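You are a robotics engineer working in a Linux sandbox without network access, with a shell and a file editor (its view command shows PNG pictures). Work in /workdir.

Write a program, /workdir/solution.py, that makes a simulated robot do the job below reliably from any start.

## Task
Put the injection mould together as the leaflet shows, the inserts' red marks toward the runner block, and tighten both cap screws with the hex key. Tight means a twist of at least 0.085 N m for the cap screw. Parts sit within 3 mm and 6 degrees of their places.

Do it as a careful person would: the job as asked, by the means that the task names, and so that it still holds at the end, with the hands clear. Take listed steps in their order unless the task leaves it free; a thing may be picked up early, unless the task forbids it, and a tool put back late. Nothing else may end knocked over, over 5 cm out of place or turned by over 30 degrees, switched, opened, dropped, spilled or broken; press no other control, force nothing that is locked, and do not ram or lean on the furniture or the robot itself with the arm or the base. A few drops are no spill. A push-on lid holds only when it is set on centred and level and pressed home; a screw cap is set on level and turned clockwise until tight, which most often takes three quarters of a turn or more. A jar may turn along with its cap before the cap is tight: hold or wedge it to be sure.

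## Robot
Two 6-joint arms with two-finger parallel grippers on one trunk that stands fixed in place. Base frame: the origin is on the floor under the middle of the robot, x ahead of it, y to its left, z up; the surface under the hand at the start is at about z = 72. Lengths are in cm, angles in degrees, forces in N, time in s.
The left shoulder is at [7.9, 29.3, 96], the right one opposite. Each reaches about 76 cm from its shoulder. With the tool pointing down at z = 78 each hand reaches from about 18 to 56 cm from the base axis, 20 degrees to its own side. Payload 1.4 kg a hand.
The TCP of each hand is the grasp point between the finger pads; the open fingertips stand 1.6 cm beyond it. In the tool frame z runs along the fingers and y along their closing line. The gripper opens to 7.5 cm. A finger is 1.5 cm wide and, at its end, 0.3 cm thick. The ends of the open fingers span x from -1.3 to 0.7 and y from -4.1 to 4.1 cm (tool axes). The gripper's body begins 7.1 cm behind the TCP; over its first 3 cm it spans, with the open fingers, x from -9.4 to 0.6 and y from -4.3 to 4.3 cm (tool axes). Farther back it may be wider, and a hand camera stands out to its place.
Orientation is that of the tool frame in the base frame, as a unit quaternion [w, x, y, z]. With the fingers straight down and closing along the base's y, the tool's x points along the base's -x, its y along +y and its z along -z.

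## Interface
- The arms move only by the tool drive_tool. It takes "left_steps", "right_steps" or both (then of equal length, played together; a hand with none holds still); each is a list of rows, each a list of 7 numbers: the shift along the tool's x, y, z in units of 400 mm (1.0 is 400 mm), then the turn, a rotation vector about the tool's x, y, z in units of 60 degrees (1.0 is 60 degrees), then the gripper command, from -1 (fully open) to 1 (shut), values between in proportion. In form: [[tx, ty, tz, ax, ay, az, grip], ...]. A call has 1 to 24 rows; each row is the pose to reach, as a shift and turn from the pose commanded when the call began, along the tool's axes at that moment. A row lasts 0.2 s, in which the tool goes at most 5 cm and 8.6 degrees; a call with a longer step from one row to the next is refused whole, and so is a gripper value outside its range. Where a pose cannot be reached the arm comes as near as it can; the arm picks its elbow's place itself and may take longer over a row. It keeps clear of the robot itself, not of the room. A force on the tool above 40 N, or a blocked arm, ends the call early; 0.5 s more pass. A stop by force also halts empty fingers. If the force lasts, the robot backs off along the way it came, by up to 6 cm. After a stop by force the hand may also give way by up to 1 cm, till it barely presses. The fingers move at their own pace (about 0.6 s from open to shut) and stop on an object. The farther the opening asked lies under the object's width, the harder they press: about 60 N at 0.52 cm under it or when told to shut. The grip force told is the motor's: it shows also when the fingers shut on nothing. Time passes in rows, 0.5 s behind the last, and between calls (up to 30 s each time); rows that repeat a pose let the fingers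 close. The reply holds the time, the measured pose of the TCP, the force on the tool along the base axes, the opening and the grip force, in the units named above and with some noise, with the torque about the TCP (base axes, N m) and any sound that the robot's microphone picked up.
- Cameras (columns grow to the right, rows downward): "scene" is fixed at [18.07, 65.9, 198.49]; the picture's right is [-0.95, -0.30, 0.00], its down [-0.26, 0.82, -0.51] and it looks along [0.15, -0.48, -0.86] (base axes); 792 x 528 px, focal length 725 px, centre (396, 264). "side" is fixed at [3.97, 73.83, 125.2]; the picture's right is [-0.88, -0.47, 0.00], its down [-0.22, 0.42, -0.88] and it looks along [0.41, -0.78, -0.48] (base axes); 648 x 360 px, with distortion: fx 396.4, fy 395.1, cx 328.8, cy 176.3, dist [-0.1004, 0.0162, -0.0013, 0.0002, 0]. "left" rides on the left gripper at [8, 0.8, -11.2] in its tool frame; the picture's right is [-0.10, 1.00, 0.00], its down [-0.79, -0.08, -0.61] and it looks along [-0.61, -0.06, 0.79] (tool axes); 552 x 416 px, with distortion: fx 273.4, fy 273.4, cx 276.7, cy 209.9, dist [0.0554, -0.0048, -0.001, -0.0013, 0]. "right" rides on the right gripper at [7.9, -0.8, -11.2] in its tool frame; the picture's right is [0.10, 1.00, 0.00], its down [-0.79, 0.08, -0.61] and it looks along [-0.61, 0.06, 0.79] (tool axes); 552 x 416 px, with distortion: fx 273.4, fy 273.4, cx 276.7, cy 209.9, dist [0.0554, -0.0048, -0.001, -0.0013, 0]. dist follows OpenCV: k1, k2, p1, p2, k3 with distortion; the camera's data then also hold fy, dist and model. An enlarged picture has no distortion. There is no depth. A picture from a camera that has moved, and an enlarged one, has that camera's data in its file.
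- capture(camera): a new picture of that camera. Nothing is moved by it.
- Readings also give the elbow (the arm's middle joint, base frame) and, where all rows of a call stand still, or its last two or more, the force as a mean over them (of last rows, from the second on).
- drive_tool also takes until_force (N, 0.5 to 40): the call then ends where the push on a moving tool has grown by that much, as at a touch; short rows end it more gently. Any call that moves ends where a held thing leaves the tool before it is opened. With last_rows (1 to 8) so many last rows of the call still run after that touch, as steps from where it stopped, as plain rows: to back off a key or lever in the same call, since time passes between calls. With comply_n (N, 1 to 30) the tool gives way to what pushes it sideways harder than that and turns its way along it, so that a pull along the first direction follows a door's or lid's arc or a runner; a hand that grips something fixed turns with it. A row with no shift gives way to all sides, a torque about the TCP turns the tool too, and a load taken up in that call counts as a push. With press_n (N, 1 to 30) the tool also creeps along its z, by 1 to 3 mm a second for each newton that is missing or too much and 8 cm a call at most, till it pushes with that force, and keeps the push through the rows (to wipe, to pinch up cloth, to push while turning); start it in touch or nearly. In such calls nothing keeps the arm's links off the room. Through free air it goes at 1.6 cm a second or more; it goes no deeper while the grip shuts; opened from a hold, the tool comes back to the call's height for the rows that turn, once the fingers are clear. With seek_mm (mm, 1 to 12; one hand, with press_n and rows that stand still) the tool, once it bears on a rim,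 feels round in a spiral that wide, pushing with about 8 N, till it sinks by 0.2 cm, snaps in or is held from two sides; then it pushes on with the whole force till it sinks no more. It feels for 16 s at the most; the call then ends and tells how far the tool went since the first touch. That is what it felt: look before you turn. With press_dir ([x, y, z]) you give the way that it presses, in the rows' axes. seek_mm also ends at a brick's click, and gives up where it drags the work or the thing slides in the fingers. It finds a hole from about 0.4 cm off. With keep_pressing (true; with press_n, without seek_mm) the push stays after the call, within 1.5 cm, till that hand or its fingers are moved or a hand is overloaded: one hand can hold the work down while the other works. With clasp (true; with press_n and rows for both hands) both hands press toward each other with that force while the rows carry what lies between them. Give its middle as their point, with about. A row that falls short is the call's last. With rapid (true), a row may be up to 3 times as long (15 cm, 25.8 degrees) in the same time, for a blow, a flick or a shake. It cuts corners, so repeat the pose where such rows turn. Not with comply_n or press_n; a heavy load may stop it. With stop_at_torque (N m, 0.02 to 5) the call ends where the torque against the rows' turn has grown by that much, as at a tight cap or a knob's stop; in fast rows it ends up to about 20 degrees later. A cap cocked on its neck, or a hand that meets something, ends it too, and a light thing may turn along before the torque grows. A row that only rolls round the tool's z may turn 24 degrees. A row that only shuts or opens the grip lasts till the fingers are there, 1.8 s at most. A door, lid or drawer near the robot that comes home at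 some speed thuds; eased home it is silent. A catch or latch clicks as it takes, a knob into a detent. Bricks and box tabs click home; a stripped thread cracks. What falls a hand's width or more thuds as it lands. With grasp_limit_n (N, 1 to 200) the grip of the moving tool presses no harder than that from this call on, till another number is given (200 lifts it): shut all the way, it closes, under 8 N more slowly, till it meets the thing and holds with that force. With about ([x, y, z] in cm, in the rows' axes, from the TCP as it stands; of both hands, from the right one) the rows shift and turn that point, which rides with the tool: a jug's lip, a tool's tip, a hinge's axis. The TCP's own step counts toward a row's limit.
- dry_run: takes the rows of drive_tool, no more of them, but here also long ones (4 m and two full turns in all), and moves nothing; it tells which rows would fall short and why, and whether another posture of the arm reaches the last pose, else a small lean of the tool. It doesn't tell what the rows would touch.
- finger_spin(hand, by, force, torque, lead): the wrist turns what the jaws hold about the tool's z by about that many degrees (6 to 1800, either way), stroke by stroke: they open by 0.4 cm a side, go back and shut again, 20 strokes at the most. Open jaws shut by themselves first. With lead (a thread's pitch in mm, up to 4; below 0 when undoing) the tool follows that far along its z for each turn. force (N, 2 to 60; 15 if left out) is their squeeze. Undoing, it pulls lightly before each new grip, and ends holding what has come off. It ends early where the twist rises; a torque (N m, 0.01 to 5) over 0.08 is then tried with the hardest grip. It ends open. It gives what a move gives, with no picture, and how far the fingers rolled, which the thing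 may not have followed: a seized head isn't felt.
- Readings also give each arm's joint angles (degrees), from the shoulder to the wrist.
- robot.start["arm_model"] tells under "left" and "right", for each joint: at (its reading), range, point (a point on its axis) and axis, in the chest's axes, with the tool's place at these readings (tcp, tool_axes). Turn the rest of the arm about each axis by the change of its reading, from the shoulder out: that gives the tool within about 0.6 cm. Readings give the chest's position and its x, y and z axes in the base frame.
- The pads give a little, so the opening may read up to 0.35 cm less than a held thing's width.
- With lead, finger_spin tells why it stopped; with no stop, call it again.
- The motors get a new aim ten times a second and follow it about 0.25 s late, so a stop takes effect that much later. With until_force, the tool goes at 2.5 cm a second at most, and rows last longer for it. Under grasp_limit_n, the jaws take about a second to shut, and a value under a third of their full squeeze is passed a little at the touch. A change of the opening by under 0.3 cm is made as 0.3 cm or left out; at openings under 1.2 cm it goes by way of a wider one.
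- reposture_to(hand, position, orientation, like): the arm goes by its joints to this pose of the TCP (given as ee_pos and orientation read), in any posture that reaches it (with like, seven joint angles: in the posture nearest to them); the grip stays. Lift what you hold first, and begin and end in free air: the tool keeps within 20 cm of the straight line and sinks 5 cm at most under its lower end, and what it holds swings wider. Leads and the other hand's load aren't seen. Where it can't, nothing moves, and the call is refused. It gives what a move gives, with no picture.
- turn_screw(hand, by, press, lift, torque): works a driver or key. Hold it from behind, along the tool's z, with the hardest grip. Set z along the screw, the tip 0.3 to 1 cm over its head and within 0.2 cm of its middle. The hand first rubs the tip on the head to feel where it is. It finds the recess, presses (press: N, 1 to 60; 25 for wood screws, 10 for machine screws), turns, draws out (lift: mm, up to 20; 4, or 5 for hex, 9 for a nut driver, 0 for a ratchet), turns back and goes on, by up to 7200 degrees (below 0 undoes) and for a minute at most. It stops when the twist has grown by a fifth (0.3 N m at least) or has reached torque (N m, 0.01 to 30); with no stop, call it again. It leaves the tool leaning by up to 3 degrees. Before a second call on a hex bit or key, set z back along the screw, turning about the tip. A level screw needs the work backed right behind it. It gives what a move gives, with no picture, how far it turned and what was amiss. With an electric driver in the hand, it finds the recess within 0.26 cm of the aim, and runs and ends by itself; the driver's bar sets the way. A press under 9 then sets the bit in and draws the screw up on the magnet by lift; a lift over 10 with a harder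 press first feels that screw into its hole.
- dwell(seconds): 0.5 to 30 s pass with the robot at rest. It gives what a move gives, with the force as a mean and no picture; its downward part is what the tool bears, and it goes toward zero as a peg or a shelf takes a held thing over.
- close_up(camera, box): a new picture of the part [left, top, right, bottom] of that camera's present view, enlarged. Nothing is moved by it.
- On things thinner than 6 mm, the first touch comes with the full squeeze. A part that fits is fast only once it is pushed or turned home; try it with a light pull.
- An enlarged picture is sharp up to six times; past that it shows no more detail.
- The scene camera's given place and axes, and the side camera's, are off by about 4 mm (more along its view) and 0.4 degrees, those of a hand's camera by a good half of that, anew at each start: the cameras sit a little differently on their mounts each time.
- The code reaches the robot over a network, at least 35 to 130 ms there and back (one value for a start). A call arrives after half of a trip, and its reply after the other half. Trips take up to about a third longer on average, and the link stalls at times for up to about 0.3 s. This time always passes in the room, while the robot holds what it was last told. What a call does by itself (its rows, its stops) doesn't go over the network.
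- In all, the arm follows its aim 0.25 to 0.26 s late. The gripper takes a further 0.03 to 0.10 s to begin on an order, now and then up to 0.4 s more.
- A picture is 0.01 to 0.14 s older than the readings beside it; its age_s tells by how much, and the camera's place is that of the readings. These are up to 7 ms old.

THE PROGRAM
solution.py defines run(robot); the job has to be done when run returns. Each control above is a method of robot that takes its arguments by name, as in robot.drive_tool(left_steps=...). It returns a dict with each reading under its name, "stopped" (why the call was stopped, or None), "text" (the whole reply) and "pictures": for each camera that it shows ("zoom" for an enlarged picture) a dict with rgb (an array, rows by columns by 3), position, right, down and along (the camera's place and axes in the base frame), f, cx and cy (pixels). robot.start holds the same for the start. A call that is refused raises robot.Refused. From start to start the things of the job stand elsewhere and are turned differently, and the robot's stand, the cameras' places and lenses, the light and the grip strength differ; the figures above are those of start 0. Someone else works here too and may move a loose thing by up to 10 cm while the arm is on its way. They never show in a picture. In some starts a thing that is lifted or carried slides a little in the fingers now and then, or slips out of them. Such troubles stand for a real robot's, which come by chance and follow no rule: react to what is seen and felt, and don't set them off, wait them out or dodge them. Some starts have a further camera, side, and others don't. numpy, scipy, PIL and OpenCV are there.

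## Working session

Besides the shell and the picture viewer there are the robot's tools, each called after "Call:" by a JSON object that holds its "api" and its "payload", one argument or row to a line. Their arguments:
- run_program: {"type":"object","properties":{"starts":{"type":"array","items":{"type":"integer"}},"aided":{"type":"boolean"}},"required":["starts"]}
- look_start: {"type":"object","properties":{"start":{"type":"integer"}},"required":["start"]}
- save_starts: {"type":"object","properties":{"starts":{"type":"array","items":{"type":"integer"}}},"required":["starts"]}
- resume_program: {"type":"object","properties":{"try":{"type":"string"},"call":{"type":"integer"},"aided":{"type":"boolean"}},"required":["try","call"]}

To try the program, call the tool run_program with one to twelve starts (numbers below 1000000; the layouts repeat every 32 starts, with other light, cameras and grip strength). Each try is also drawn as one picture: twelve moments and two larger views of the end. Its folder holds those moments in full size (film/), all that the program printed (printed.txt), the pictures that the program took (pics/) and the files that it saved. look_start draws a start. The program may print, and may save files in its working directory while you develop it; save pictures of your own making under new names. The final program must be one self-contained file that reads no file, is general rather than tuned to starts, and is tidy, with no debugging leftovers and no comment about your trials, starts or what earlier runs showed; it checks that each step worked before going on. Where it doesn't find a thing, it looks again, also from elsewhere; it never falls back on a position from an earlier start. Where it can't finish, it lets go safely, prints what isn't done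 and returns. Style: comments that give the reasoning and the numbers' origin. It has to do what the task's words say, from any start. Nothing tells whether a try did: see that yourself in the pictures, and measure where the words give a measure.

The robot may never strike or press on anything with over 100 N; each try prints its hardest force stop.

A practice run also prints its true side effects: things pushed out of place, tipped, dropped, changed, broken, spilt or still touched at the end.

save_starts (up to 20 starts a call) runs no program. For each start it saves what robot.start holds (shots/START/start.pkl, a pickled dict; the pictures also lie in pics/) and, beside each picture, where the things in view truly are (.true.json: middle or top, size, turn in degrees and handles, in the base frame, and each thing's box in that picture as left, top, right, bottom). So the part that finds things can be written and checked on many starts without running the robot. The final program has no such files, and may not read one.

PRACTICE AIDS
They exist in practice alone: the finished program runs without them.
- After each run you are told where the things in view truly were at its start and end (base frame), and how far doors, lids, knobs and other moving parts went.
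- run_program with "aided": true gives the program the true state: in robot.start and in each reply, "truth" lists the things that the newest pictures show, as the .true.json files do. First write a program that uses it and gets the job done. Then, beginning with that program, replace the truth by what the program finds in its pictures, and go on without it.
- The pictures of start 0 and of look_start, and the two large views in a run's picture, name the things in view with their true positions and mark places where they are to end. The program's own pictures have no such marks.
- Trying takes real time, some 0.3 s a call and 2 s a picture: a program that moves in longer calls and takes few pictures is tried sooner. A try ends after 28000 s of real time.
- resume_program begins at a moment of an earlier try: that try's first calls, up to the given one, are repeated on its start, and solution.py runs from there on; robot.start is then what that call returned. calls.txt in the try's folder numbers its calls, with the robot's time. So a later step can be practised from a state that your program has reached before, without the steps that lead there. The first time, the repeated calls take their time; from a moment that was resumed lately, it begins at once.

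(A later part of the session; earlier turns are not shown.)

```bash
cd /workdir && cat src/45_room.py src/47_plan.py src/50_bench.py
```

```text
# ---------------------------------------------------------------- keeping clear

# What stands round the station, in its frame and a little enlarged: the trolley's tray
# that overhangs the table, the leaflet on its stand, and the wall.
FURNITURE = [box((7, 90), (50.5, 110), (33, 42)), box((10, 90), (58, 110), (-5, 42)),
             Solid([(x, y, z) for y in (-27, 25) for x, z in ((22.5, -1), (35.5, 27), (50, 27), (50, -1))]),
             box(span(90), (-90, -64), (-5, 90))]
# The beam that carries the arms, and the mast on it, in the base frame.
TRUNK = [box((-7, 17), span(43), (80, 86)), box((-7, 6), span(6), (86, 170))]
# Balls that cover the arm: the link, the place on it, and the radius.
ARM_BALLS = ([(1, (0, 0, z), 4.5) for z in (19, 26.4)] + [(2, (x, 0, 6), 3.8) for x in (4, 9, 14, 19)]
             + [(3, (0, 0, 0), 4.2), (3, (6, 0, -WRIST_DROP), 3.8), (4, (0, 0, 0), 3.5), (5, (0, 0, -4), 3.3)])


@functools.lru_cache(None)
def hand_points(opening, side):
    """Points on the hand, each with the room that it needs: more far from the fingertips,
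    since an error in the hand's lean shows there."""
    rim = np.array([(0.6, -6.1, 2.9), (0.6, -3.5, 1.75), (0.6, -1.13, 0.77), (0.6, 1.6, 0.3), (-0.5, 1.6, 0.3), (-1.4, 0.7, 0.45),
                    (-3.05, -1.7, 0.9), (-5.1, -3.5, 1.2), (-7, -4.5, 1.2), (-9.4, -5.1, 1.0)])
    rim = np.r_[rim, (rim[1:] + rim[:-1]) / 2]
    points = [(x, way * (opening / 2 + t), z) for x, z, thickness in rim for t in (0, thickness) for way in (-1, 1)]
    points += itertools.product((-9.4, -6, -2.5, 0.6), (-5, -2.5, 0, 2.5, 5), (-7,))
    points += itertools.product((-9.4, 0.6), (-5, 5), (-10,))
    points = np.array(points)
    room = 0.04 * np.linalg.norm(points - (0, 0, 1.6), axis=1)
    camera = [(8.3, 0.8 * side, -11.5, 1.9), (5, 0.5 * side, -11.5, 0.9)]
    return np.r_[np.c_[points, room], camera]


def arm_balls(arm, q):
    frames = links(arm.side, q + arm.offsets)
    return np.array([[*at(arm.base, at(frames[link], place)), radius] for link, place, radius in ARM_BALLS])


class Surroundings:
    """All that one arm, with what it holds, has to keep clear of."""

    def __init__(self, bench, arm, ignore=None):
        self.arm = arm
        other = bench.other(arm)
        parts = [p for p in bench.parts if p.T is not None and p is not ignore and p is not arm.held]
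        self.ground = Crowd([(s, np.eye(4)) for s in bench.mat.shape.solids])
        self.things = Crowd([(s, b.T) for b in [bench.racks, bench.bolster] + parts for s in b.shape.solids]
                            + [(s, np.eye(4)) for s in FURNITURE] + [(s, arm.base) for s in TRUNK])
        self.small = np.concatenate([p.points() for p in parts] + [at(bench.racks.T, bench.racks.shape.edges[::12, :3])])
        hand = at(other.tool(), [(-4.4, 0, -7), (0, 0, -1), (8, 0, -11)])
        self.balls = np.r_[arm_balls(other, other.q), np.c_[hand, (7, 5, 3)]]

    def room(self, q, opening, load=True):
        """How far (cm) the arm at these readings is from the ground, and from all else."""
        arm, opening = self.arm, round(opening, 1)
        T, hand = arm.tool(q), hand_points(opening, arm.side)
        balls = np.r_[np.c_[at(T, hand[:, :3]), hand[:, 3]], arm_balls(arm, q) + (0, 0, 0, 0.5)]
        if load and arm.held is not None:
            balls = np.r_[balls, np.pad(at(T @ arm.grasp, arm.held.kind.points), ((0, 0), (0, 1)))]
        centres, radii = balls[:, :3], balls[:, 3]
        near = at(inv(T), self.small[np.linalg.norm(self.small - T[:3, 3], axis=1) < 14])
        room = [(self.things.clearance(centres) - radii).min(),
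                (np.linalg.norm(centres[::3, None] - self.balls[:, :3], axis=2) - radii[::3, None] - self.balls[:, 3]).min() - 3]
        room += [s.clearance(near).min() for s in hand_shape(opening).solids if len(near)]
        return (self.ground.clearance(centres) - radii).min(), min(room)

    def passable(self, a, b, margin=1.6):
        """Whether the straight way between two sets of joint angles is free. The margin covers the
        lag and play of a moving arm; where an end is tighter, the way may not be tighter still."""
        n = int(np.abs((b - a) * (1, 1, 0.8, 0.5, 0.4, 0.25)).sum() / 2) + 2
        way = np.linspace(a, b, n + 1)
        for k in sorted(range(1, n), key=lambda k: -(k & -k)):      # coarse to fine
            if min(self.room(way[k], self.arm.opening)) < min(margin, 0.3 * min(k, n - k)):
                return False
        return True

    def route(self, goal):
        """Joint angles to pass through on the way to the goal, or None."""
        arm = self.arm
        if self.passable(arm.q, goal):
            return [goal]
        ways = [[arm.joints(shift(0, 0, rise) @ arm.tool(q)) for q in (arm.q, goal)] for rise in (3, 6, 10, 15)]
        chance = np.random.default_rng(0)
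        for size in np.linspace(0.3, 2, 150):
            # Drawing the upper arm back both lifts the hand and brings it in.
            change = size * chance.normal((0, -12, 3, 0, 0, 0), (6, 10, 10, 12, 6, 12))
            ways.append([arm.q + change, goal + change] if chance.random() < 0.6 else [(arm.q + goal) / 2 + 1.5 * change])
        for way in ways:
            way = [q for q in way if leeway(q) > 0 and min(self.room(q, arm.opening)) > 1.6]
            if way and all(self.passable(a, b) for a, b in zip([arm.q] + way, way + [goal])):
                return way + [goal]
        return None
# ---------------------------------------------------------------- which hand, which grasp, and where to change it

HOVER = 3.5        # the hand comes down and goes up over this height, straight
CARRY_COST = 6     # of one more picking up and setting down, against the costs below


class Move:
    """One carry: the part's pose at either end is turned so that the grasp fits it as it is."""

    def __init__(self, arm, grasp, begin, end, opening, last):
        self.arm, self.grasp, self.begin, self.end, self.opening, self.last = arm, grasp, begin, end, opening, last


def pose_costs(arm, T):
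    """Favours an upright hand with level jaws, and joints well inside their ranges."""
    lean = np.arccos(np.clip(-T[..., 2, 2], -1, 1)) / RAD
    sideways = np.arcsin(np.clip(T[..., 2, 1], -1, 1)) / RAD
    q = arm.joints(T)
    spare = np.minimum(leeway(q), leeway(arm.joints(shift(0, 0, HOVER) @ T)))
    cost = (lean / 35) ** 2 + (sideways / 14) ** 2 + 3 * np.clip(1 - spare / 14, 0, 1) ** 2 + 0.3 * (q[..., 5] / 90) ** 2
    cost += (np.maximum(52 - q[..., 2], 0) / 9) ** 2     # a nearly straight elbow swings far for a small step
    lowest = (T[..., 2, :] @ np.array([(-9.4, 0, -5.1, 1), (9.5, 0, -10, 1)]).T).min(-1) - 5 * np.abs(T[..., 2, 1])
    return np.where((spare > 2) & (lean < 62) & (np.abs(sideways) < 24) & (lowest > TABLE), cost, NEVER)


def hand_room(around, T, width):
    """The widest useful opening for taking or leaving a part at this tool pose, and the cost of being cramped."""
    heights = [around.arm.joints(shift(0, 0, rise) @ T) for rise in (0, HOVER / 2, HOVER)]
    best, shut = (NEVER, None), around.room(heights[0], width, load=False)
    for spare, cost in ((1.8, 0), (1.2, 0.5), (0.7, 1.5)):
        opening = min(width + spare, 7.5)
        ground, room = np.min([around.room(q, opening, load=False) for q in heights] + [shut], 0)
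        if ground > -0.15 and room > 0.02:
            best = min(best, (cost + 4 * max(0.0, 1 - room / 0.5), opening), key=lambda b: b[0])
            if room > 0.5:
                break
    return best


def stopovers(bench, part, count=4):
    """Poses on the mat for laying a part down: clear of all else, and handy for the arms."""
    things = Crowd([(s, b.T) for b in [bench.racks, bench.bolster] + bench.lying_about(part) for s in b.shape.solids])
    grid = np.array([(x, y, 0.3) for x in np.arange(-13, 14) for y in np.arange(-39, 40)])
    edge = np.minimum(np.minimum(grid[:, 0] - MAT_X[0], MAT_X[1] - grid[:, 0]), MAT_Y[1] - np.abs(grid[:, 1]))
    room = np.minimum(things.clearance(grid), edge + 1) - min(part.kind.radius, 4)
    ahead = at(inv(bench.arms[0].base), grid)
    far = np.max([np.hypot(ahead[:, 0] - 6, ahead[:, 1] - 30 * side) for side in (1, -1)], 0)
    score = np.minimum(room, 4.5) - 0.25 * np.maximum(far - 46, 0) - 0.5 * np.maximum(29 - ahead[:, 0], 0)
    score[room < 1] = -NEVER
    spots = []
    while len(spots) < count and score.max() > -NEVER:
        spots.append(grid[score.argmax()] * (1, 1, 0))
        score[np.linalg.norm(grid - spots[-1], axis=1) < 7] = -NEVER
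    poses = [shift(spot) @ S @ rest for spot, rest in itertools.product(spots, part.kind.rests)
             for S in about_axis(1 if part.kind.round and abs(rest[2, 2]) > 0.9 else 12)]
    return [T for T in poses if things.clearance(at(T, part.kind.skin)).min() > 1]


def plan_moves(bench, part, goal, shunned=()):
    """The cheapest carries, four at most, that take the part to the goal; None if there are none.
    Reach is tested for all poses at once, room only for those that a plan would use."""
    kind = part.kind
    stops = [part.T, goal] + stopovers(bench, part)
    ways = list(itertools.product(bench.arms, kind.grasps))
    poses = np.array(stops)[:, None] @ kind.turns                    # stop, turn
    cost = np.stack([pose_costs(arm, poses @ grasp.G) + grasp.cost / 2 for arm, grasp in ways], 1)
    cost[1] += np.array([grasp.mould for _, grasp in ways])[:, None]
    cost[1, :, poses[1, :, 2, 2] * goal[2, 2] < 0] = NEVER
    for k, (arm, grasp) in enumerate(ways):
        cost[0, k] += 3 * list(shunned).count((arm, grasp))
    around = {arm: Surroundings(bench, arm, ignore=part) for arm in bench.arms}
    for surroundings in around.values():
        surroundings.balls = surroundings.balls[:1] + (0, 0, 100, 0)    # the other arm will make way
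    openings = {}
    for _ in range(1500):
        best = cost.min(2)                                           # stop, way
        reached, came = np.r_[0, np.full(len(stops) - 1, np.inf)], {}
        for _ in range(4):
            leaving = reached[:, None] + best
            arriving = leaving.min(0) + best + CARRY_COST
            for stop in np.flatnonzero(arriving.min(1) < reached - 1e-6):
                way = arriving[stop].argmin()
                came[stop] = (leaving[:, way].argmin(), way)
            reached = np.minimum(reached, arriving.min(1))
        if reached[1] >= NEVER:
            return None
        chain, stop = [], 1
        while stop:
            before, way = came[stop]
            chain.insert(0, [(s, way, cost[s, way].argmin()) for s in (before, stop)])
            stop = before
        untested = [key for ends in chain for key in ends if key not in openings]
        if not untested:
            return [Move(*ways[a[1]], poses[a[0], a[2]], poses[b[0], b[2]], (openings[a], openings[b]), b[0] == 1) for a, b in chain]
        for key in untested:
            arm, grasp = ways[key[1]]
            cramped, openings[key] = hand_room(around[arm], poses[key[0], key[2]] @ grasp.G, grasp.width)
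            cost[key] += cramped
    return None
# ---------------------------------------------------------------- the bench

PADS = np.array([0, 0, 1.1])       # where the fingers hold things, in the tool's frame
# How a held part may lie off the pose in which it was gripped, about the pads: it can't move along the closing line.
HELD_FAST, SLIPPED = spread(0.06, 0.03, 0.04, 0.5, 1.2, 0.6), spread(0.25, 0.04, 0.3, 1, 7, 1.5)


class Bench:
    def __init__(self, robot):
        self.robot = robot
        self.arms = [Arm(robot, "left"), Arm(robot, "right")]
        self.mat, self.racks, self.bolster = (Body(s(), np.eye(4)) for s in (mat_shape, racks_shape, bolster_shape))
        self.fixtures, self.mat.margin = [self.mat, self.racks, self.bolster], -0.15
        self.parts = [Part(kind) for kind in PARTS]
        self.chance = np.random.default_rng(0)
        for arm in self.arms:       # a first guess, till the station has been found: in the middle of the arms' reach
            arm.base = shift(-44, 14, -72.8)

    def other(self, arm):
        return self.arms[arm is self.arms[0]]

    def lying_about(self, *but):
        held = [arm.held for arm in self.arms]
        return [p for p in self.parts if p.T is not None and p not in held and p not in but]

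    # ---- moving

    def travel(self, arm, q):
        way = Surroundings(self, arm).route(q) if leeway(q) > 0 else None
        if way is None:
            raise Setback(f"no free way for the {arm.name} arm")
        path = [arm.q]
        for corner in way:
            # Rows of about 3 cm or 7 degrees; a rest at each corner keeps the lagging arm from cutting it.
            n = int(np.abs((corner - path[-1]) / (4, 4, 5, 6, 6, 7)).max()) + 1
            ease = np.linspace(0, 1, n + 3)[1:]
            path += list(path[-1] + np.outer(ease - 0.1 * np.sin(2 * np.pi * ease), corner - path[-1]))
        if not arm.follow(path[1:]):
            raise Setback(f"the {arm.name} arm was stopped: {arm.reply['stopped']}")

    def go(self, arm, T):
        self.park(self.other(arm))
        self.travel(arm, arm.joints(T))

    def park(self, arm):
        """Drawn in at its own side, the hand 15 cm over the table."""
        q = np.array([25.0 * arm.side, -5, 115, 65, 0, 0])
        if np.abs(arm.q - q).max() > 5:
            self.travel(arm, q)

    # ---- seeing

    def missing(self):
        return [p for p in self.parts if p.T is None]

    def measure_mount(self, arm):
        """The camera sits some millimetres off its given place; the fingertips show where."""
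        arm.set_grip(3.2)
        fingers = Body(hand_shape(round(arm.opening, 2)), np.eye(4))
        view = arm.picture(at(arm.tool(), [(0.6, -2.4, 1.6), (0.6, 2.4, 1.6), (0.6, 0, -2.5)]), 0.6)
        view.T, view.hiders = arm.mount, []
        found = align(view, [fingers], spread(0.25, 0.25, 0.35, 0.2, 0.2, 0.2), [], camera=True)[1] > 0.7
        if found:
            arm.mount = view.T
        return found

    def look(self, arm, points=None, border=1.0):
        """Takes a picture, and sets the arm's pose right by what it shows of the station."""
        covariance, H = arm.camera_doubt()
        view = arm.picture(points, border)
        if arm.held is not None:
            view.hiders.append(Body(arm.held.shape, inv(arm.mount) @ arm.grasp, margin=0.15))
        # A scrap of the mat's edge in an enlarged picture would mislead more than it tells.
        marks = self.fixtures[points is not None:] + [p for p in self.lying_about() if p.fitted and not p.kind.round]
        good, share, information = align(view, marks, covariance, self.lying_about(*marks), camera=True)
        view.located = good > 20 and share > 0.45
        if view.located:
            arm.correct(view.T, information, covariance, H)
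        view.T = arm.camera()
        return view

    def track(self, view, part, doubt):
        """Sets a part's pose right from a picture. False, and no change, if it isn't about there."""
        before = part.T
        good, share, information = align(view, [part], doubt, self.fixtures + self.lying_about(part))
        if good < 12 or share < 0.5:
            part.T = before
            return False
        part.doubt = np.linalg.inv(np.linalg.inv(doubt) + information / 2)
        return True

    def measure_grasp(self, arm, view):
        """Sets the held part's pose in the hand right. False if it isn't seen there any more."""
        part, view.hiders = arm.held, view.hiders[:1]
        fits = []
        for doubt in (HELD_FAST, SLIPPED):
            part.T = arm.tool() @ arm.gripped
            if self.track(view, part, carried(doubt, inv(arm.gripped) @ shift(PADS))):
                fits.append((part.match - 0.12 * (doubt is SLIPPED), doubt is SLIPPED, part.T))
            if part.match > 0.75 or part.seen < 70:
                break
        if fits:
            _, slipped, part.T = max(fits, key=lambda f: f[0])
            arm.grasp = inv(arm.tool()) @ part.T
            if slipped:
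                arm.gripped = arm.grasp
        part.T = arm.tool() @ arm.grasp
        return bool(fits)
```

```bash
cd /workdir && cat src/55_finding.py
```

```text
# ---------------------------------------------------------------- finding the station and the parts

TABLE_AREA = ((-19.5, 24.0), (-56.0, 54.0))     # where a loose part can be, in front of the leaflet
DIRECTIONS = 8


class Evidence:
    """For each pixel and each direction, how much speaks for an edge there that nothing known explains."""

    def __init__(self, view, level, outlined=(), covered=()):
        self.view, self.level = view, level
        angles = np.arange(DIRECTIONS) * np.pi / DIRECTIONS
        across = (edge_response(view, level) @ np.float32([np.cos(angles), np.sin(angles)])) ** 2
        known = np.zeros(across.shape[:2], np.uint8)
        for body in outlined:
            for u, v in self.pixels(Outline(view, body, [], most=3000).uv):
                cv2.circle(known, (int(u), int(v)), 3, 1, -1)
        for body, T in [(b, b.T) for b in covered] + [(b, view.T @ b.T) for b in view.hiders]:
            for solid in body.shape.solids:
                if at(inv(view.T) @ T, solid.corners)[:, 2].min() > 1:
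                    hull = cv2.convexHull(self.pixels(view.project(at(T, solid.corners))))
                    cv2.polylines(cv2.fillConvexPoly(known, hull, 1), [hull], True, 1, 7)
        across[known > 0] = 0
        self.across = cv2.dilate(across, np.ones((3, 3)))
        # An edge of a shape gains where the picture has one, and loses where the picture is plain.
        gain = np.where(known[..., None] > 0, -0.1, self.across - 0.35).transpose(2, 0, 1)
        self.border = 60
        self.gain = np.pad(gain, ((0, 0), (self.border,) * 2, (self.border,) * 2), constant_values=-0.1).astype(np.float32)

    def pixels(self, uv):
        return np.round((uv + 0.5) / self.level - 0.5).astype(np.int32)

    def has_corners(self, points, reach):
        """Whether edges of two directions lie within reach (cm) of each point: a shadow's or a table's edge has one."""
        found = []
        for point, (u, v) in zip(points, self.pixels(self.view.project(points))):
            n = int(reach * self.view.scale(point) / self.level)
            best = self.across[max(v - n, 0):v + n + 1, max(u - n, 0):u + n + 1].max((0, 1), initial=0)
            found.append(np.minimum(best, np.roll(best, DIRECTIONS // 2)).max() > 0.42)
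        return np.array(found, bool)

    def scores(self, shape, poses, reach):
        """How well a shape fits at each pose, shifted across the view by up to reach (cm); and those shifted poses."""
        view, eye, middle = self.view, self.view.T[:3, 3], poses[:, :3, 3].mean(0)
        eyes = np.einsum("hji,hj->hi", poses[:, :3, :3], eye - poses[:, :3, 3])
        edges = np.array([visible_edges(shape, tuple(e)) for e in np.round(6 * unit(eyes)).tolist()])
        local = inv(view.T) @ poses
        begin, end = (view.pixels((p @ local[:, :3, :3].transpose(0, 2, 1) + local[:, None, :3, 3]).reshape(-1, 3))
                      for p in (edges[..., :3], edges[..., :3] + edges[..., 3:]))
        along, scale = end - begin, view.scale(middle)
        direction = np.round(np.arctan2(-along[:, 0], along[:, 1]) / np.pi * DIRECTIONS).astype(int) % DIRECTIONS
        n = min(int(reach * scale / self.level / 2) + 1, self.border // 4)
        _, rows, columns = self.gain.shape
        u, v = np.clip(self.pixels(begin) + self.border, 2 * n, (columns - 1 - 2 * n, rows - 1 - 2 * n)).T
        shifts = 2 * np.array(list(itertools.product(range(-n, n + 1), repeat=2)))
        index = ((direction * rows + v) * columns + u).astype(np.int32)[:, None] + (shifts @ (1, columns)).astype(np.int32)
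        length = (np.linalg.norm(along, axis=1) / scale).astype(np.float32).reshape(len(poses), 1, -1)
        total = (length @ self.gain.take(index).reshape(len(poses), -1, len(shifts)))[:, 0]
        moved = poses.copy()
        moved[:, :3, 3] = view.on_level(view.project(middle) + self.level * shifts, middle[2])[total.argmax(1)] - middle + poses[:, :3, 3]
        return total.max(1), moved


@functools.lru_cache(None)
def visible_edges(shape, toward):
    """Sixty-four pieces (beginning, extent) of the edges that a shape shows to a far eye."""
    eye = 30 * unit(toward)
    edges = shape.seen_from(eye)
    edges = edges[::max(1, len(edges) // 400)] * np.r_[np.ones(10), max(1, len(edges) // 400)]
    for solid in shape.solids:
        edges = edges[~solid.hides(edges[:, :3], eye, -0.04)]
    way = np.cumsum(edges[:, 10])
    picked = edges[np.searchsorted(way, (np.arange(64) + 0.5) / 64 * way[-1])]
    return np.c_[picked[:, :3], picked[:, 3:6] * way[-1] / 64]


def find_station(bench):
    """Looks for the bolster with the right hand's camera, and takes the station's frame from it."""
    arm = bench.arms[1]
    for y, lean in ((-16, 15), (-8, 22), (-26, 8)):
        bench.travel(arm, joints_for(arm.side, pose(rot(-lean * Y) @ DOWN, (33, y, 97))))
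        view = arm.picture()
        evidence, found = Evidence(view, 2), []
        grid = np.array([(x, y, 0) for x in range(-15, 16, 3) for y in range(-24, 25, 3)], float)
        for spot in grid[view.inside(view.project(grid), 20)]:
            poses = np.array([pose(rot(yaw * Z), spot) for yaw in range(-24, 25, 3)])
            scores, poses = evidence.scores(bench.bolster.shape, poses, 1.8)
            found.append((scores.max(), poses[scores.argmax()]))
        for _, T in sorted(found, key=lambda f: -f[0])[:3]:
            view.T = inv(T) @ arm.camera()
            good, share, information = align(view, bench.fixtures, spread(0.7, 0.7, 1, 2, 2, 2), [], camera=True)
            if good > 150 and share > 0.65:
                # How much of the turn is the station's and how much the arm's error is left to the filter.
                arm.base = shift(view.T[:3, 3] - arm.camera()[:3, 3]) @ arm.base
                arm.correct(view.T, information, *arm.camera_doubt())
                bench.arms[0].base = arm.base
                return
    raise Setback("the bolster is nowhere to be seen")


def support(bench, points):
    """The height of what lies under each point: the table, the mat, or the top of what is fixed on it."""
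    level = np.full(len(points), TABLE)
    for body in bench.fixtures + [p for p in bench.parts if p.fitted and not p.kind.round]:
        for solid in body.shape.solids:
            corners = at(body.T, solid.corners)
            over = ((points[:, :2] > corners[:, :2].min(0)) & (points[:, :2] < corners[:, :2].max(0))).all(1)
            level[over] = np.maximum(level[over], corners[:, 2].max())
    return level


def way_off_mat(point, reach):
    """The direction across the mat's edge, if that is within reach of the point."""
    beyond = np.array([MAT_X[0] - point[0], point[0] - MAT_X[1], MAT_Y[0] - point[1], point[1] - MAT_Y[1]])
    return (-X, X, -Y, Y)[beyond.argmax()] if abs(beyond.max()) < reach else None


def ways_to_lie(kind, spot):
    """A part across the mat's edge is tilted, a pin there maybe against it."""
    outward = way_off_mat(spot, min(kind.radius, 6) + 1)
    if outward is None:
        return kind.lies.copy()
    tilts = (0, 4, 8, 13) if kind is PLATE else (-16, 0, 9, 18, 30) if kind.radius < 2 else (0, 9, 18)
    return np.concatenate([turn(tilt * np.cross(Z, outward)) @ kind.lies for tilt in tilts])


def best_unlike(kind, scores, poses, count):
    """The best-scored poses, no two of them turned alike."""
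    found = []
    for _ in range(count):
        best = scores.argmax()
        found.append((scores[best], kind, poses[best]))
        alike = np.einsum("hij,sij->hs", poses[:, :3, :3], (poses[best] @ kind.turns)[:, :3, :3]).max(1) > 2.92
        scores = np.where(alike, -np.inf, scores)
    return found


def guesses(evidence, kinds, spot, reach, count=1):
    """The likeliest (score, kind, pose) of a part that is seen against this spot of the ground."""
    eye, found = evidence.view.T[:3, 3], []
    for kind in kinds:
        poses = ways_to_lie(kind, spot)
        middles = poses[:, :3, :3] @ kind.middle
        poses[:, :3, 3] = spot + np.outer(middles[:, 2] + poses[:, 2, 3], (eye - spot) / (eye - spot)[2]) - middles
        found += best_unlike(kind, *evidence.scores(kind.shape, poses, reach), count)
    return sorted(found, key=lambda f: -f[0])


def resting_doubt(part, sideways, turned, upward=0.05):
    """How unsure a lying part's pose is: it stays on what it rests on, and that is level except at the mat's edge."""
    tilted = 0.8 if way_off_mat(part.middle(), part.kind.radius) is None else max(0.8, turned / 1.5)
    return carried(spread(sideways, sideways, upward, tilted, tilted, turned), inv(part.T) @ shift(part.middle()))


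def colour(view, points):
    return np.median(view.sample(view.project(points)[None])[0], 0) + 5


def has_its_colours(view, part):
    """Copper and brass are warm; pins, screws, ring and key nearly black; steel is neither warm nor the mat's green."""
    inside = np.concatenate([s.centre + k * (s.corners - s.centre) for s in part.shape.solids for k in (0.2, 0.5, 0.8)])
    red, green, blue = colour(view, at(part.T, inside))
    if part.kind in (BRASS, RUNNER):
        return red > 1.35 * blue
    dark = red + green + blue < 2.1 * np.median(view.rgb[::8, ::8])
    return red < 1.35 * blue and (dark if part.kind in (CORE, SCREW, RING, KEY) else green < 0.57 * (red + blue))


def marks_agree(view, part):
    """Whether an insert's red marks show where its pose has them; one that stands shows them from all sides."""
    red, green, _ = colour(view, at(part.T, [(-1.9, y, 2.42) for y in (-1.3, -1, -0.7, 0.7, 1, 1.3)]))
    return part.kind is not INSERT or red > 1.1 * green or (part.lost and part.T[2, 2] < 0.8)


def certainty(bench, view, part):
    """The share of a fitted part's edges that the picture shows, lessened if one of its sides is
    wanting (a long straight edge would pass for a block) or if much of it is out of sight."""
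    outline, points = view.outlines[0], part.points()
    sides = [outline.good[facing].mean() for way in circle(1.0, n=8)[:, :2]
             for facing in [outline.normal @ way > 0.6] if facing.sum() > 5]
    shown = (view.inside(view.project(points)) & ~view.hidden(points, bench.fixtures[1:] + bench.lying_about(part))).mean()
    return has_its_colours(view, part) * marks_agree(view, part) * min(part.match, min(sides, default=0) + 0.35, shown + 0.3)


def identify(bench, arm, points, least):
    """Settles in an enlarged picture which missing part lies about these points, and how.
    Tells whether something was seen there that is worth another look."""
    missing = {p.kind: p for p in bench.missing() if p.lost or not p.kind.homes}
    for _ in range(2):
        view = arm.picture(points, 1.5)
        eye, middle = view.T[:3, 3], (points.min(0) + points.max(0)) / 2
        spot = view.on_level(view.project(middle), points[:, 2].min())[0]
        evidence = Evidence(view, max(1.0, view.scale(middle) / 15), bench.fixtures, bench.lying_about())
        fits = []
        for score, kind, T in guesses(evidence, missing, spot, 1.0, 8):
            part = missing[kind]
            part.T = T
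            if score > 0 and len(fits) < 8 and has_its_colours(view, part) and bench.track(view, part, resting_doubt(part, 0.15, 4, 0.15)):
                skin = at(part.T, kind.skin)
                for _ in range(3):      # along the line of sight, till it rests on something
                    sink = (eye - part.middle()) / (eye - part.middle())[2] * (support(bench, skin) - skin[:, 2]).max()
                    part.T, skin = shift(sink) @ part.T, skin + sink
                if bench.track(view, part, resting_doubt(part, 0.05, 2)):
                    fits.append(((part.match - 0.6) * part.length, certainty(bench, view, part), part, part.T))
            part.T = None
        if not fits:
            return False
        _, sure, part, T = max(fits, key=lambda f: (f[1] > least, f[0]))
        points = at(T, part.kind.points)
        if view.inside(view.project(points)).all():
            break
    if sure > least:
        part.T, part.only_view = T, None
        if way_off_mat(part.middle(), part.kind.radius + 0.7) is not None or part.lost:
            part.only_view = view
    return 0.4 < sure <= least


def in_plain_view(view, points, bodies=()):
    uv = view.project(points)
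    near = np.linalg.norm(points - view.T[:3, 3], axis=1) < 42
    return near & view.inside(uv, 14) & (uv[:, 1] < 0.55 * view.height) & ~view.hidden(points, list(bodies))


def detect(bench, arm, view, least):
    """Finds what missing parts this picture shows: in their racks first, then lying loose. Returns the doubtful places."""
    for part in bench.missing():
        for T in part.kind.homes:
            points = at(T, part.kind.points)
            if in_plain_view(view, points).mean() > 0.9 and all(norm(p.middle() - at(T, part.kind.middle)) > 1 for p in bench.lying_about()):
                part.T, near = T, arm.picture(points)
                if bench.track(near, part, spread(0.15, 0.15, 0.05, 1, 1, 1)) and part.match > least - 0.15 and has_its_colours(near, part):
                    break
                part.T = None
    kinds = {p.kind for p in bench.missing() if p.lost or not p.kind.homes}
    evidence = Evidence(view, 1, bench.fixtures, bench.lying_about())
    spots = table_grid(bench, 2.0)
    spots = spots[in_plain_view(view, spots) & ((spots[:, 2] <= 0) | any(p.lost for p in bench.missing()))]
    found = [g for spot in spots[evidence.has_corners(spots, 1.8)] for g in guesses(evidence, kinds, spot, 1.1)]
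    tried, doubtful = [], []
    for score, kind, T in sorted(found, key=lambda f: -f[0]):
        middle = at(T, kind.middle)
        if score < 0.6 or len(tried) > 9:
            break
        taken = any(min(s.clearance(at(inv(p.T), middle)) for s in p.shape.solids) < 0.8 for p in bench.lying_about())
        if (not taken and all(norm(middle - other) > 2 for other in tried)
                and any(p.kind is kind for p in bench.missing()) and has_its_colours(view, Part(kind, T))):
            tried.append(middle)
            if identify(bench, arm, at(T, kind.points), least):
                doubtful.append(middle)
    return doubtful


def table_grid(bench, step):
    grid = np.array([(x, y, 0) for x in np.arange(*TABLE_AREA[0], step) for y in np.arange(*TABLE_AREA[1], step)])
    grid[:, 2] = support(bench, grid)
    return grid


def look_toward(bench, spot, variety, arms, unlike=None):
    """Takes a camera to where it has the spot 26 cm off and clear of the fingers, and
    if possible from another side than the eye `unlike`. Returns its arm, or None."""
    options = []
    for arm in arms:
        sight = at(arm.mount, 26 * unit([0, -0.42, 1]))
        poses = np.array([pose(R, spot - R @ sight) for R in
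                          (rot(yaw * Z) @ rot(-lean * Y) @ DOWN for yaw in range(-120, 121, 15) for lean in (-12, 0, 12, 24, 36))])
        costs = pose_costs(arm, poses) + variety * bench.chance.random(len(poses)) + np.abs(arm.joints(poses) - arm.q).max(1) / 150
        if unlike is not None:
            costs += 60 * np.maximum(unit((poses @ arm.mount)[:, :3, 3] - spot) @ unit(unlike - spot) - 0.6, 0) ** 2
        options += [(cost, arm, T) for cost, T in zip(costs, poses) if cost < NEVER and T[2, 3] > 9]
    for _, arm, T in sorted(options, key=lambda o: o[0])[:30]:
        bench.park(bench.other(arm))
        if min(Surroundings(bench, arm).room(arm.joints(T), arm.opening)) > 3:
            bench.go(arm, T)
            return arm
    return None


def second_look(bench, part):
    """One picture doesn't tell whether a part is on the mat, beside it or tilted over its edge.
    A second one from another side does. If that shows no such part, it counts as lost."""
    kind, first, middle = part.kind, part.only_view, part.middle()
    sight = unit(middle - first.T[:3, 3])
    points = np.r_[part.points() + sight, part.points() - sight]
    for count in range(3):
        arm = look_toward(bench, middle, 2.5 * count, bench.arms, first.T[:3, 3])
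        if arm is None or not bench.look(arm).located:
            continue
        views, others = [first, arm.picture(points)], bench.lying_about(part)
        evidence = [Evidence(v, max(1.0, v.scale(middle) / 15), bench.fixtures, others) for v in views]
        turned = ways_to_lie(kind, middle)
        turned[:, :3, 3] = middle - turned[:, :3, :3] @ kind.middle
        layers = [shift(depth * sight) @ turned for depth in np.arange(-1.2, 1.3, 0.3)]
        scores = np.concatenate([sum(e.scores(kind.shape, poses, 0.2)[0] for e in evidence) for poses in layers])
        fits = []
        for _, _, T in best_unlike(kind, scores, np.concatenate(layers), 6):
            part.T = T
            fit(views, [part], part, T, np.linalg.inv(resting_doubt(part, 0.3, 9, 0.3)), bench.fixtures + others, 14)
            T, sure, worth = part.T, [], 0
            for view in views:      # each camera's place is a little off, so each picture is judged by itself
                seen = bench.track(view, part, spread(0.05, 0.05, 0.05, 0.3, 0.3, 0.3))
                sure.append(certainty(bench, view, part) if seen else 0)
                part.T, worth = T, worth + (part.match - 0.5) * part.length
            if min(sure) > 0.6:
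                fits.append((worth, T))
        if fits:
            part.T, part.only_view = max(fits, key=lambda f: f[0])[1], None
            return
    part.T, part.only_view, part.lost = None, None, True


def search(bench, enough, near, rounds=3):
    """Looks over the table, from a place outward, till enough() has been found. Each round
    looks from other sides, and is a little less particular."""
    def settled():
        if enough():
            for part in bench.lying_about():
                if part.only_view is not None:
                    second_look(bench, part)
        return enough()
    cells = table_grid(bench, 3.0)
    neighbours = np.linalg.norm(cells[:, None] - cells, axis=2) < 9
    for count in range(rounds):
        unseen, doubtful, second_looks = np.ones(len(cells), bool), [], 0
        while (doubtful or unseen.any()) and not settled():
            again = bool(doubtful)
            if again:
                spot, second_looks = doubtful.pop(), second_looks + 1
            else:
                worth = (neighbours @ unseen.astype(float)) * unseen * np.exp(-np.linalg.norm(cells - near, axis=1) / 20)
                spot = cells[worth.argmax()]
            unseen &= np.linalg.norm(cells - spot, axis=1) > 5
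            arm = look_toward(bench, spot, 2.5 * (count + again), bench.arms)
            if arm is not None:
                view = bench.look(arm)
                doubtful += detect(bench, arm, view, 0.76 - 0.06 * count)
                doubtful = [d for k, d in enumerate(doubtful) if second_looks < 8 and all(norm(d - e) > 4 for e in doubtful[:k])
                            and not (again and norm(d - spot) < 4) and all(norm(d - p.middle()) > 2.5 for p in bench.lying_about())]
                unseen &= ~in_plain_view(view, cells + 0.5 * Z, bench.fixtures[1:] + bench.lying_about())
        for part in bench.missing():
            part.lost = True
    return settled()
```

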